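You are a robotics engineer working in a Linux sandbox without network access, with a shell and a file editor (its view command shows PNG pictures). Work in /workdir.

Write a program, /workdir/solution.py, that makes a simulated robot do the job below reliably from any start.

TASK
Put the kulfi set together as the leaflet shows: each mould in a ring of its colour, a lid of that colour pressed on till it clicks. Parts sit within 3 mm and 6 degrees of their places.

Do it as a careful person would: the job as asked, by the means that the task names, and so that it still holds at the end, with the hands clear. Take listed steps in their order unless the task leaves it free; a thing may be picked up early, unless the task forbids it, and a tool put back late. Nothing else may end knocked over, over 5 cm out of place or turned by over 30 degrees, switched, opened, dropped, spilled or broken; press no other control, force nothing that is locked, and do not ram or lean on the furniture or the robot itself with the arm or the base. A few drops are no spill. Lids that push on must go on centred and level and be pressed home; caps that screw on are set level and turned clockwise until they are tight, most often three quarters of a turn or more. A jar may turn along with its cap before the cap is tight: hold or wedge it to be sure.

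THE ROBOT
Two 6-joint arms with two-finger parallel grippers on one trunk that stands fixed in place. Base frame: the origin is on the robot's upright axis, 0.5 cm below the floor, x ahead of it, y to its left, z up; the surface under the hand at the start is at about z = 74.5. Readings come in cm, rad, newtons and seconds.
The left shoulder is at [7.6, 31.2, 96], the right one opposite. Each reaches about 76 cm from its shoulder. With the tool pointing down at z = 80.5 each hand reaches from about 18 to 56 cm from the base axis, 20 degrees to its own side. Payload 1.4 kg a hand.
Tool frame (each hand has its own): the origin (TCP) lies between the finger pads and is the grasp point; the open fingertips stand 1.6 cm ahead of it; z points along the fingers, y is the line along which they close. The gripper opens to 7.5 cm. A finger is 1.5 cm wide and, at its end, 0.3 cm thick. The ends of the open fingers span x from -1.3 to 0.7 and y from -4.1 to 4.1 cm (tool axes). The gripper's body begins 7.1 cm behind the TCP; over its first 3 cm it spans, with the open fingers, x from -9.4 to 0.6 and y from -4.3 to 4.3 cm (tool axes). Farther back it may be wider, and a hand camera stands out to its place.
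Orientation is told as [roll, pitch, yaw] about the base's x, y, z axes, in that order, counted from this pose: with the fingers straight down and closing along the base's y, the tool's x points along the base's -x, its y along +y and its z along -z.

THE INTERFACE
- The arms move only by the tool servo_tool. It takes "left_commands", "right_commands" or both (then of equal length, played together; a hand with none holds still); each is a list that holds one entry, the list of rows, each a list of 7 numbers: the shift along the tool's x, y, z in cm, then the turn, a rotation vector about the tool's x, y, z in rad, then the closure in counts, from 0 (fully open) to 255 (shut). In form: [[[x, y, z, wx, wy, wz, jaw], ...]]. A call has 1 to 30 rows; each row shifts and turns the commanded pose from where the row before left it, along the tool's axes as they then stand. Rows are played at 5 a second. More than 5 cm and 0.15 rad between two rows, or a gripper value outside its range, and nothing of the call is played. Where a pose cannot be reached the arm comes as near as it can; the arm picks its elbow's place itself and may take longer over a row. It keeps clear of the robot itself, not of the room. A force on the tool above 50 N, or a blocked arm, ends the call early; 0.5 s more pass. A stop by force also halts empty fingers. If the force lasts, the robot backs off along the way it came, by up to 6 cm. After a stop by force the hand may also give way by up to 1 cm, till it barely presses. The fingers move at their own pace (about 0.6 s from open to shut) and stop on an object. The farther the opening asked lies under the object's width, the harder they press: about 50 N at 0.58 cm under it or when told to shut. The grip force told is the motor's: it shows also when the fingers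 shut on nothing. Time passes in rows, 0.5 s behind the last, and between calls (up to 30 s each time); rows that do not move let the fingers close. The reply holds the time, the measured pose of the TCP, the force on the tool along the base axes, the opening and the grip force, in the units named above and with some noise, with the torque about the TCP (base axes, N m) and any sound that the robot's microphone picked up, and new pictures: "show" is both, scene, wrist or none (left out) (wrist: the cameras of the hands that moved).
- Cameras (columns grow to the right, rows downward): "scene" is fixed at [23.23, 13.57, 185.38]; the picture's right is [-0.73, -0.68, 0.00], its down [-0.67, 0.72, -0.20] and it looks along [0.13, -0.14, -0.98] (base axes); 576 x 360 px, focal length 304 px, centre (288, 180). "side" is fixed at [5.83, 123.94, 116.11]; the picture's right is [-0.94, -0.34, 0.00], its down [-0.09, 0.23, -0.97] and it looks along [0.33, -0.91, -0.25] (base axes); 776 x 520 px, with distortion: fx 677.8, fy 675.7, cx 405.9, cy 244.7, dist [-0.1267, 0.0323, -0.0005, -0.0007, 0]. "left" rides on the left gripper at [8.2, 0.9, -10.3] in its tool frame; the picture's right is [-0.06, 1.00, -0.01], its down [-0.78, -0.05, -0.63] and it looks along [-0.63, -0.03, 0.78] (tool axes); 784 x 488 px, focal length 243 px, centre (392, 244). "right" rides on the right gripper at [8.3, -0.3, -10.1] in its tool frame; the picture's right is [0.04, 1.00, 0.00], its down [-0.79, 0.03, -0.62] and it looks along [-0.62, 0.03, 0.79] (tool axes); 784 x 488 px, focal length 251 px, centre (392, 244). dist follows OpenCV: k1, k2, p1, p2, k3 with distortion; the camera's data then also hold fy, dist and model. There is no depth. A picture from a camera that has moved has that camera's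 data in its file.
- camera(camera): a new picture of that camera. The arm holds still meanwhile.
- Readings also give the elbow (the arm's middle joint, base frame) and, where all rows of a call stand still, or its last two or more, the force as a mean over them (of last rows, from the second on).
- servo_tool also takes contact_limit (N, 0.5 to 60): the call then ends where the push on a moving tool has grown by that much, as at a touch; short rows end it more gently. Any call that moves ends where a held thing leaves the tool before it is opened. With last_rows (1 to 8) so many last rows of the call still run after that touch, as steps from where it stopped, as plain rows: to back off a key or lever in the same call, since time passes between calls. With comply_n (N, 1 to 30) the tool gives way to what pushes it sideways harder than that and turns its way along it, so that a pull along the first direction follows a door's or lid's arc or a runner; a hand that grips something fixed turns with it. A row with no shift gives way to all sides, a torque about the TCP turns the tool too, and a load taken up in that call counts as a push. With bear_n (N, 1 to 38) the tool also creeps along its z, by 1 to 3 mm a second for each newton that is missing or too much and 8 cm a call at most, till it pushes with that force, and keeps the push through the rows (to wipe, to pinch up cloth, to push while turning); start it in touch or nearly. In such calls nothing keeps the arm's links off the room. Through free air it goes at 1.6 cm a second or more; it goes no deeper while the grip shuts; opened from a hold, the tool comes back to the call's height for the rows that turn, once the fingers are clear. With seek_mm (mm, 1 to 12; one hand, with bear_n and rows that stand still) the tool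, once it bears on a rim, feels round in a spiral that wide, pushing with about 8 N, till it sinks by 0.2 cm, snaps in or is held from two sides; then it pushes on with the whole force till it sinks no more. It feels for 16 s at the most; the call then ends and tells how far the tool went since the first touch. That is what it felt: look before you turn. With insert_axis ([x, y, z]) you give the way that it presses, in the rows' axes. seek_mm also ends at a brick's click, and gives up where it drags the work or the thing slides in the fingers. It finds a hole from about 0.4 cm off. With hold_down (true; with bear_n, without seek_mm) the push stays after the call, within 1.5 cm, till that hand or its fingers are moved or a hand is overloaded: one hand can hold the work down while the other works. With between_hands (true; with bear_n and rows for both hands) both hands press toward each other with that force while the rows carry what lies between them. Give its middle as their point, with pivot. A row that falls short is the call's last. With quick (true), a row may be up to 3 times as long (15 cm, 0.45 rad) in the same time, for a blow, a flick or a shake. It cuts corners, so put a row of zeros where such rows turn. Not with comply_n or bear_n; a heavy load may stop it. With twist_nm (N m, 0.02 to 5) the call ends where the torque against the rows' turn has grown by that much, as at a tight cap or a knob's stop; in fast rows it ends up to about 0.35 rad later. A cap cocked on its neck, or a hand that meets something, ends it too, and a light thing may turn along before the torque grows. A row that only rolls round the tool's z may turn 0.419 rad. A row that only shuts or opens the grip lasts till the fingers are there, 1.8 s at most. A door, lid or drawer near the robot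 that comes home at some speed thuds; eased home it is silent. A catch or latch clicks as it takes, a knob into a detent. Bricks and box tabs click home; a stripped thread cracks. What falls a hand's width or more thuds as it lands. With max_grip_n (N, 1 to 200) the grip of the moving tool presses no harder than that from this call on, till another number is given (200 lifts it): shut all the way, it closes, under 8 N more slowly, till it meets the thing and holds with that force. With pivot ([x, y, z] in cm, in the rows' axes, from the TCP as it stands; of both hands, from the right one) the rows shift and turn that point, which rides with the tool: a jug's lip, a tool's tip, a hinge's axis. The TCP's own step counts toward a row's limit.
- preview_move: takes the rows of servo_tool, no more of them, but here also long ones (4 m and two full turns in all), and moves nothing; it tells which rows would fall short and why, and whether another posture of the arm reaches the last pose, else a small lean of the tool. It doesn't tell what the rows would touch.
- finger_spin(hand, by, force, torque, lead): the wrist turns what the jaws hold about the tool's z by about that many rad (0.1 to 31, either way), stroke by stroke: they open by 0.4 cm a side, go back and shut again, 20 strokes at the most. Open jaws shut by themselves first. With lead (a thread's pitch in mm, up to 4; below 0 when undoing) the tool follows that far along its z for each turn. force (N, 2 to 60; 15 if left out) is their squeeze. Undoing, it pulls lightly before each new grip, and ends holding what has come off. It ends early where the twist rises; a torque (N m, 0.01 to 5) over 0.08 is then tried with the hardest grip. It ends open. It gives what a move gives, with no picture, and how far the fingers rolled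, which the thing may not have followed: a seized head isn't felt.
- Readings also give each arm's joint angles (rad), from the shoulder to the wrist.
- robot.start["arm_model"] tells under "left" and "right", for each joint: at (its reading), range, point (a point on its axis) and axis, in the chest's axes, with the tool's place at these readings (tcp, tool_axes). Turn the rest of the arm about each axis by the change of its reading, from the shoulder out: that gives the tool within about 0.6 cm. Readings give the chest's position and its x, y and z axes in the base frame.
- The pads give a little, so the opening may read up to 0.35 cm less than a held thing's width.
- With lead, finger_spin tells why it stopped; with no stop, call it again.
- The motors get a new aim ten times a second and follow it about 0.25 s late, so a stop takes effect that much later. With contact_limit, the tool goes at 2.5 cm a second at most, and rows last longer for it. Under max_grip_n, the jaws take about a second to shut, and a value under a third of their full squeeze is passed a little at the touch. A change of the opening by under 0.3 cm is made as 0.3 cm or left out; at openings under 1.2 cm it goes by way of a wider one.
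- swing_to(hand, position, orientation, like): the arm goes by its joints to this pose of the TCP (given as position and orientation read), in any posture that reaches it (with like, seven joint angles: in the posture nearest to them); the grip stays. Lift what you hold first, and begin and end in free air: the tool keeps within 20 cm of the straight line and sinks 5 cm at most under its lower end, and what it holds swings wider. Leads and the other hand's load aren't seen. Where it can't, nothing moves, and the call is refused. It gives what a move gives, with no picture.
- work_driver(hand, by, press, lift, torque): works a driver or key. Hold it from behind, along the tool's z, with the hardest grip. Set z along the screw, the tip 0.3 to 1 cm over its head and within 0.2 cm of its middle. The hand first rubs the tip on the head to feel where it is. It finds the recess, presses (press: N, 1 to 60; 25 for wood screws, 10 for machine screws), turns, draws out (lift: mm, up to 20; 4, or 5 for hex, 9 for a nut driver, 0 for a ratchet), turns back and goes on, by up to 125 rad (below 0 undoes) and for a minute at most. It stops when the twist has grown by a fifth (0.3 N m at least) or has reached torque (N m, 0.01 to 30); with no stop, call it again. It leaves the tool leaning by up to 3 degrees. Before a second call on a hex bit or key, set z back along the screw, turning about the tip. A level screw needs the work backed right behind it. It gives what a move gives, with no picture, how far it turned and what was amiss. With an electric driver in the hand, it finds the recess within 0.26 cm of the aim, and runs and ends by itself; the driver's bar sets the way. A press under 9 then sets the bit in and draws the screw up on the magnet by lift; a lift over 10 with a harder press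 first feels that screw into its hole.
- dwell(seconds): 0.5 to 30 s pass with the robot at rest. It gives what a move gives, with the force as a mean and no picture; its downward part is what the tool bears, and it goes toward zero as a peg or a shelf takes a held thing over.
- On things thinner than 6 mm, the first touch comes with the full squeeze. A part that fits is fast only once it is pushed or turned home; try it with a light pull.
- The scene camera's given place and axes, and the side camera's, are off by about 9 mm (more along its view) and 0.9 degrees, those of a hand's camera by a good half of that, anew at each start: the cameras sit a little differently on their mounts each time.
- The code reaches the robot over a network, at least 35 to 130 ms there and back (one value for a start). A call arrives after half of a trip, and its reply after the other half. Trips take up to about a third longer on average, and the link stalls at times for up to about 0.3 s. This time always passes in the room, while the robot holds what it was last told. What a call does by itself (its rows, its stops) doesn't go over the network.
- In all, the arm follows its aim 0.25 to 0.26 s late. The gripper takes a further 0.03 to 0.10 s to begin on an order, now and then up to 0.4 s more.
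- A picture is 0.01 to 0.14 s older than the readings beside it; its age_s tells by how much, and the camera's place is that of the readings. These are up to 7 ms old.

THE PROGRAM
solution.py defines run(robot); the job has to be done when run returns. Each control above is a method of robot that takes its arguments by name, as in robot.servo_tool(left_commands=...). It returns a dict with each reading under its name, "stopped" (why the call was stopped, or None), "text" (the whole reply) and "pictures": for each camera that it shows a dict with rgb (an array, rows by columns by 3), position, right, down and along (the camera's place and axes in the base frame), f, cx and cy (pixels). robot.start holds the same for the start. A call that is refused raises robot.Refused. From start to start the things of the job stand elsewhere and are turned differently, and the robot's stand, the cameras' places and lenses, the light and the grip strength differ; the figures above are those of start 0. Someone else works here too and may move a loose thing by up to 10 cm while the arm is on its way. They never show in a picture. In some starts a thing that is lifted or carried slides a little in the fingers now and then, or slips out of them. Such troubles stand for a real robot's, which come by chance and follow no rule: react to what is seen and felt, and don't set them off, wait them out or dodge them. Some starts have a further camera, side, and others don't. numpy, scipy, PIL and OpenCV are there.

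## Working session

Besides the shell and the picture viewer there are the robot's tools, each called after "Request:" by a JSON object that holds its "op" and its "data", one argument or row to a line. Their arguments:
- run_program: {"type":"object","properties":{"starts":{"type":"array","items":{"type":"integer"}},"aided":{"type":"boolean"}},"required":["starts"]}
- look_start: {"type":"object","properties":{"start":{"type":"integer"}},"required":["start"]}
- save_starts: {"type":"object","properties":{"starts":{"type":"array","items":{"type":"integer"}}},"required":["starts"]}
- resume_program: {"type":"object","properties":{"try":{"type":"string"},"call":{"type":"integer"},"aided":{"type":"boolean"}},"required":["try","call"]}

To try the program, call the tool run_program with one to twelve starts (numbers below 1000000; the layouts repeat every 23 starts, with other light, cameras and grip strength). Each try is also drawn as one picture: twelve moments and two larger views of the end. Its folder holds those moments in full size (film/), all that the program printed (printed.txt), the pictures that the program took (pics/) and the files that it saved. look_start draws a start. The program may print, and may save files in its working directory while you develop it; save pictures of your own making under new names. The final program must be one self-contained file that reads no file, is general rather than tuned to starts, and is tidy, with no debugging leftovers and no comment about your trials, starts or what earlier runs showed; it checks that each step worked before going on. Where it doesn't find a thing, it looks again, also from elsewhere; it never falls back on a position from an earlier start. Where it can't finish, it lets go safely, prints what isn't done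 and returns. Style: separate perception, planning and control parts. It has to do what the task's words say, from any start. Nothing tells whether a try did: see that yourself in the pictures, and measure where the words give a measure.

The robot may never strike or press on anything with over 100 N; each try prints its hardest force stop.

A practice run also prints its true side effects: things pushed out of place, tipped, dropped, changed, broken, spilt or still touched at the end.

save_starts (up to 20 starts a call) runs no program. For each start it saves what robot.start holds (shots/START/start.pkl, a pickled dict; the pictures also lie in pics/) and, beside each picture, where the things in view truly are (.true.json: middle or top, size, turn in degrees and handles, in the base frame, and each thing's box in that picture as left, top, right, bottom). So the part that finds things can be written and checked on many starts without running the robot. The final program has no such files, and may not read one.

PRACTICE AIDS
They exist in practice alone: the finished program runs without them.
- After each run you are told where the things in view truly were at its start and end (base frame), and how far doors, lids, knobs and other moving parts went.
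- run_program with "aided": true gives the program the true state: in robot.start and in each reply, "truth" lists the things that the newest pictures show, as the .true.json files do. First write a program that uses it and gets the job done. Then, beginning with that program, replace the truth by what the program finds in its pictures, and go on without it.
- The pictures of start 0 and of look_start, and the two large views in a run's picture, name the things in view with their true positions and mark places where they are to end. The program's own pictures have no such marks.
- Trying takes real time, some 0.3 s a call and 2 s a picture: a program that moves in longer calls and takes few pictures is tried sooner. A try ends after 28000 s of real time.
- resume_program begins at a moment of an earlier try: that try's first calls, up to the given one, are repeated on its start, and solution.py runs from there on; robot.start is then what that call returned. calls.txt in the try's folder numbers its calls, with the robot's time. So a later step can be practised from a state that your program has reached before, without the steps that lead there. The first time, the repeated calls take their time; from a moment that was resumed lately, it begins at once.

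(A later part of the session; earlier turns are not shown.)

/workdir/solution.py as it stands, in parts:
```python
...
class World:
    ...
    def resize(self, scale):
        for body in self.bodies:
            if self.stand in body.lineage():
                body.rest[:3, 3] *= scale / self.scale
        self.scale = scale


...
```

View /workdir/v/end.png

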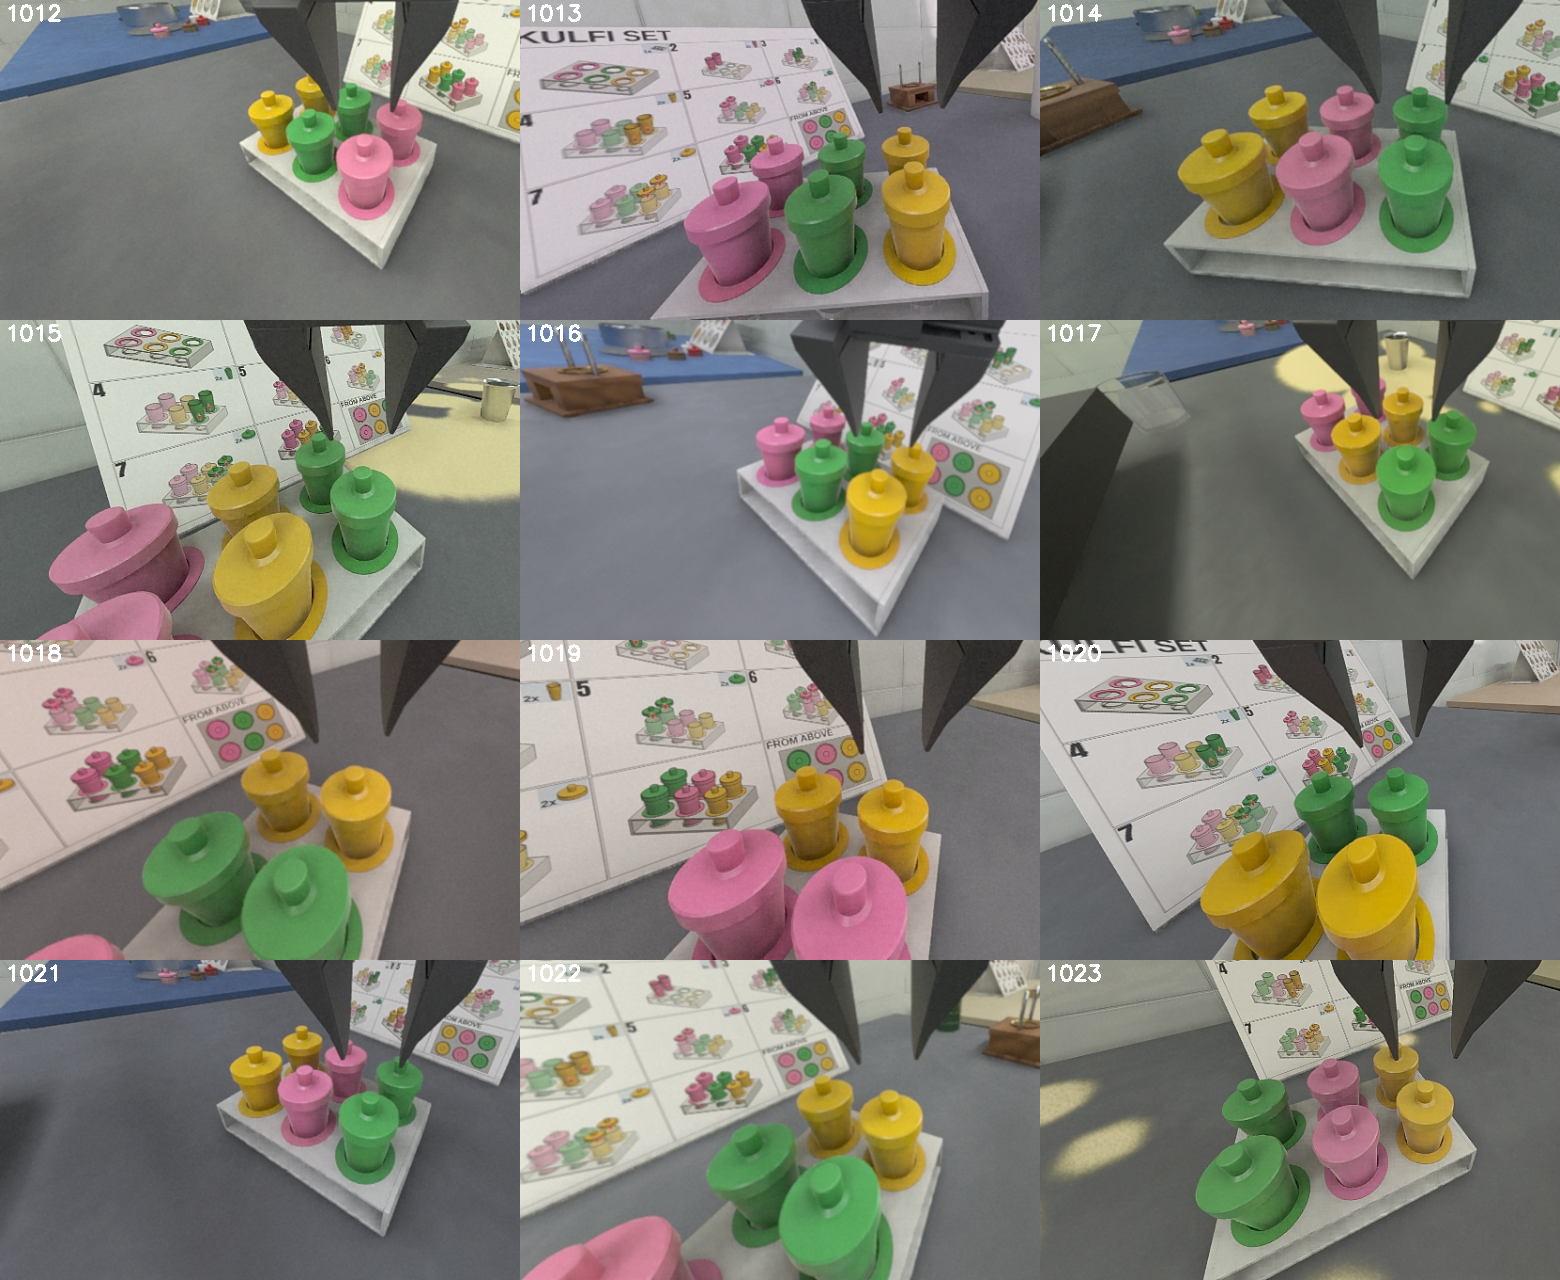

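```bash
cd /workdir && python - <<'E'
import cv2,numpy as np,glob
d='runs/030_start1014/pics/'
a=[cv2.resize(cv2.imread(d+f),(520,324)) for f in('423_left.png','436_left.png','448_left.png')]
b=[cv2.resize(cv2.imread(d+f),(520,324)) for f in('032_scene.png','437_scene.png','485_left.png')]
cv2.imwrite('v/a.png',np.vstack([np.hstack(r) for r in(a,b)]))
E
cmp solution.py runs/030_start1014/solution.py && echo same; cat runs/029_*/printed.txt runs/030_*/printed.txt; tail -14 solution.py
```

```text
same
Looking again, as the pink lid is not where it was.
Looking again, as the green lid is not where it was.
Looking again, as the pink lid is not where it was.
Looking again, as the yellow lid is not where it was.
Looking again, as the fingers missed the yellow lid.
Looking again, as the arm stopped in row 19 (left hand): the held thing left the tool.
Looking again, as the yellow lid is not where it was.
Looking again, as the pink lid is not where it was.
Looking again, as a yellow lid nearby is not where it was.
Looking again, as the pink mould is not where it was.
Looking again, as the pink lid is not where it was.
        except Setback as setback:
            print(f"A try failed, as {setback}.")
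    return False


def run(robot):
    job = Job(robot)
    if insist(job.survey):
        job.assemble()
    else:
        print("Not done: the set was not found, so nothing is put together.")
    insist(job.withdraw)
    for step in open_steps(job.world):
        print(f"Not done: {step}.")
```

View /workdir/v/a.png

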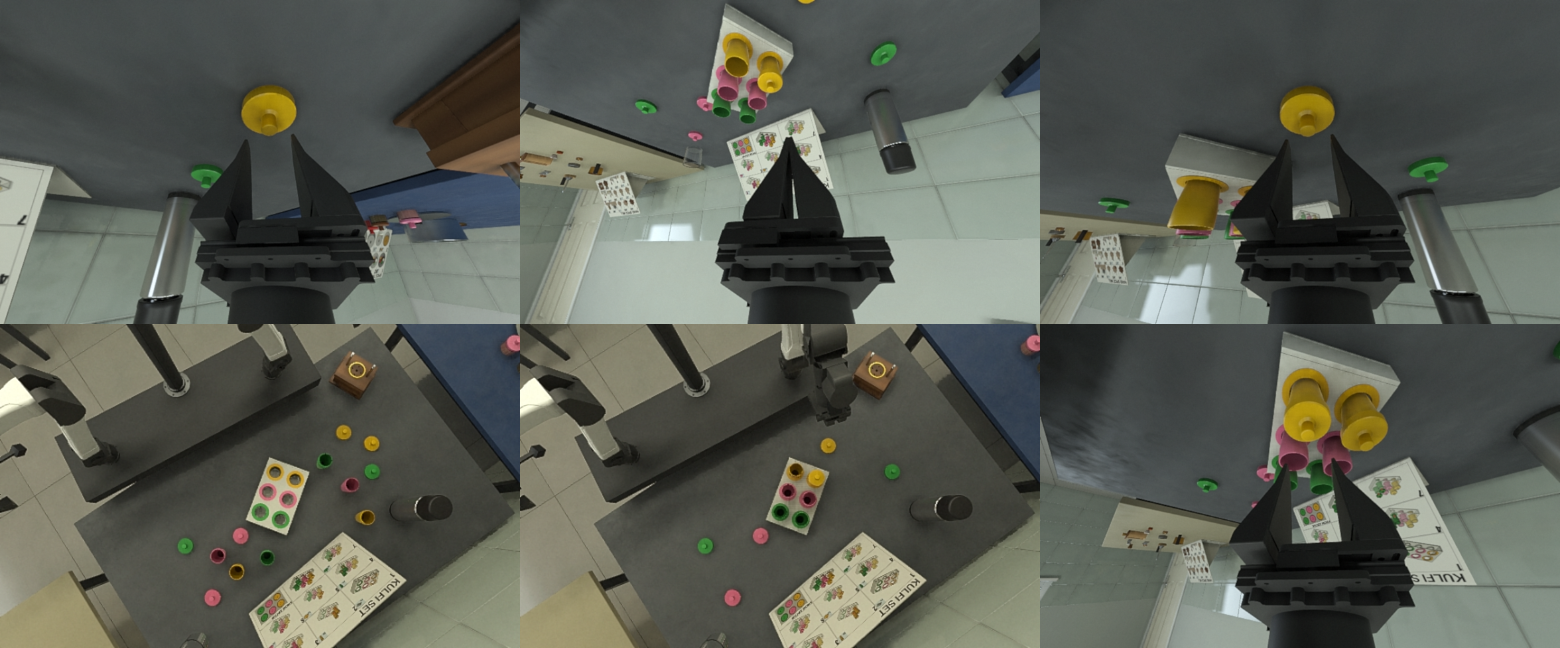

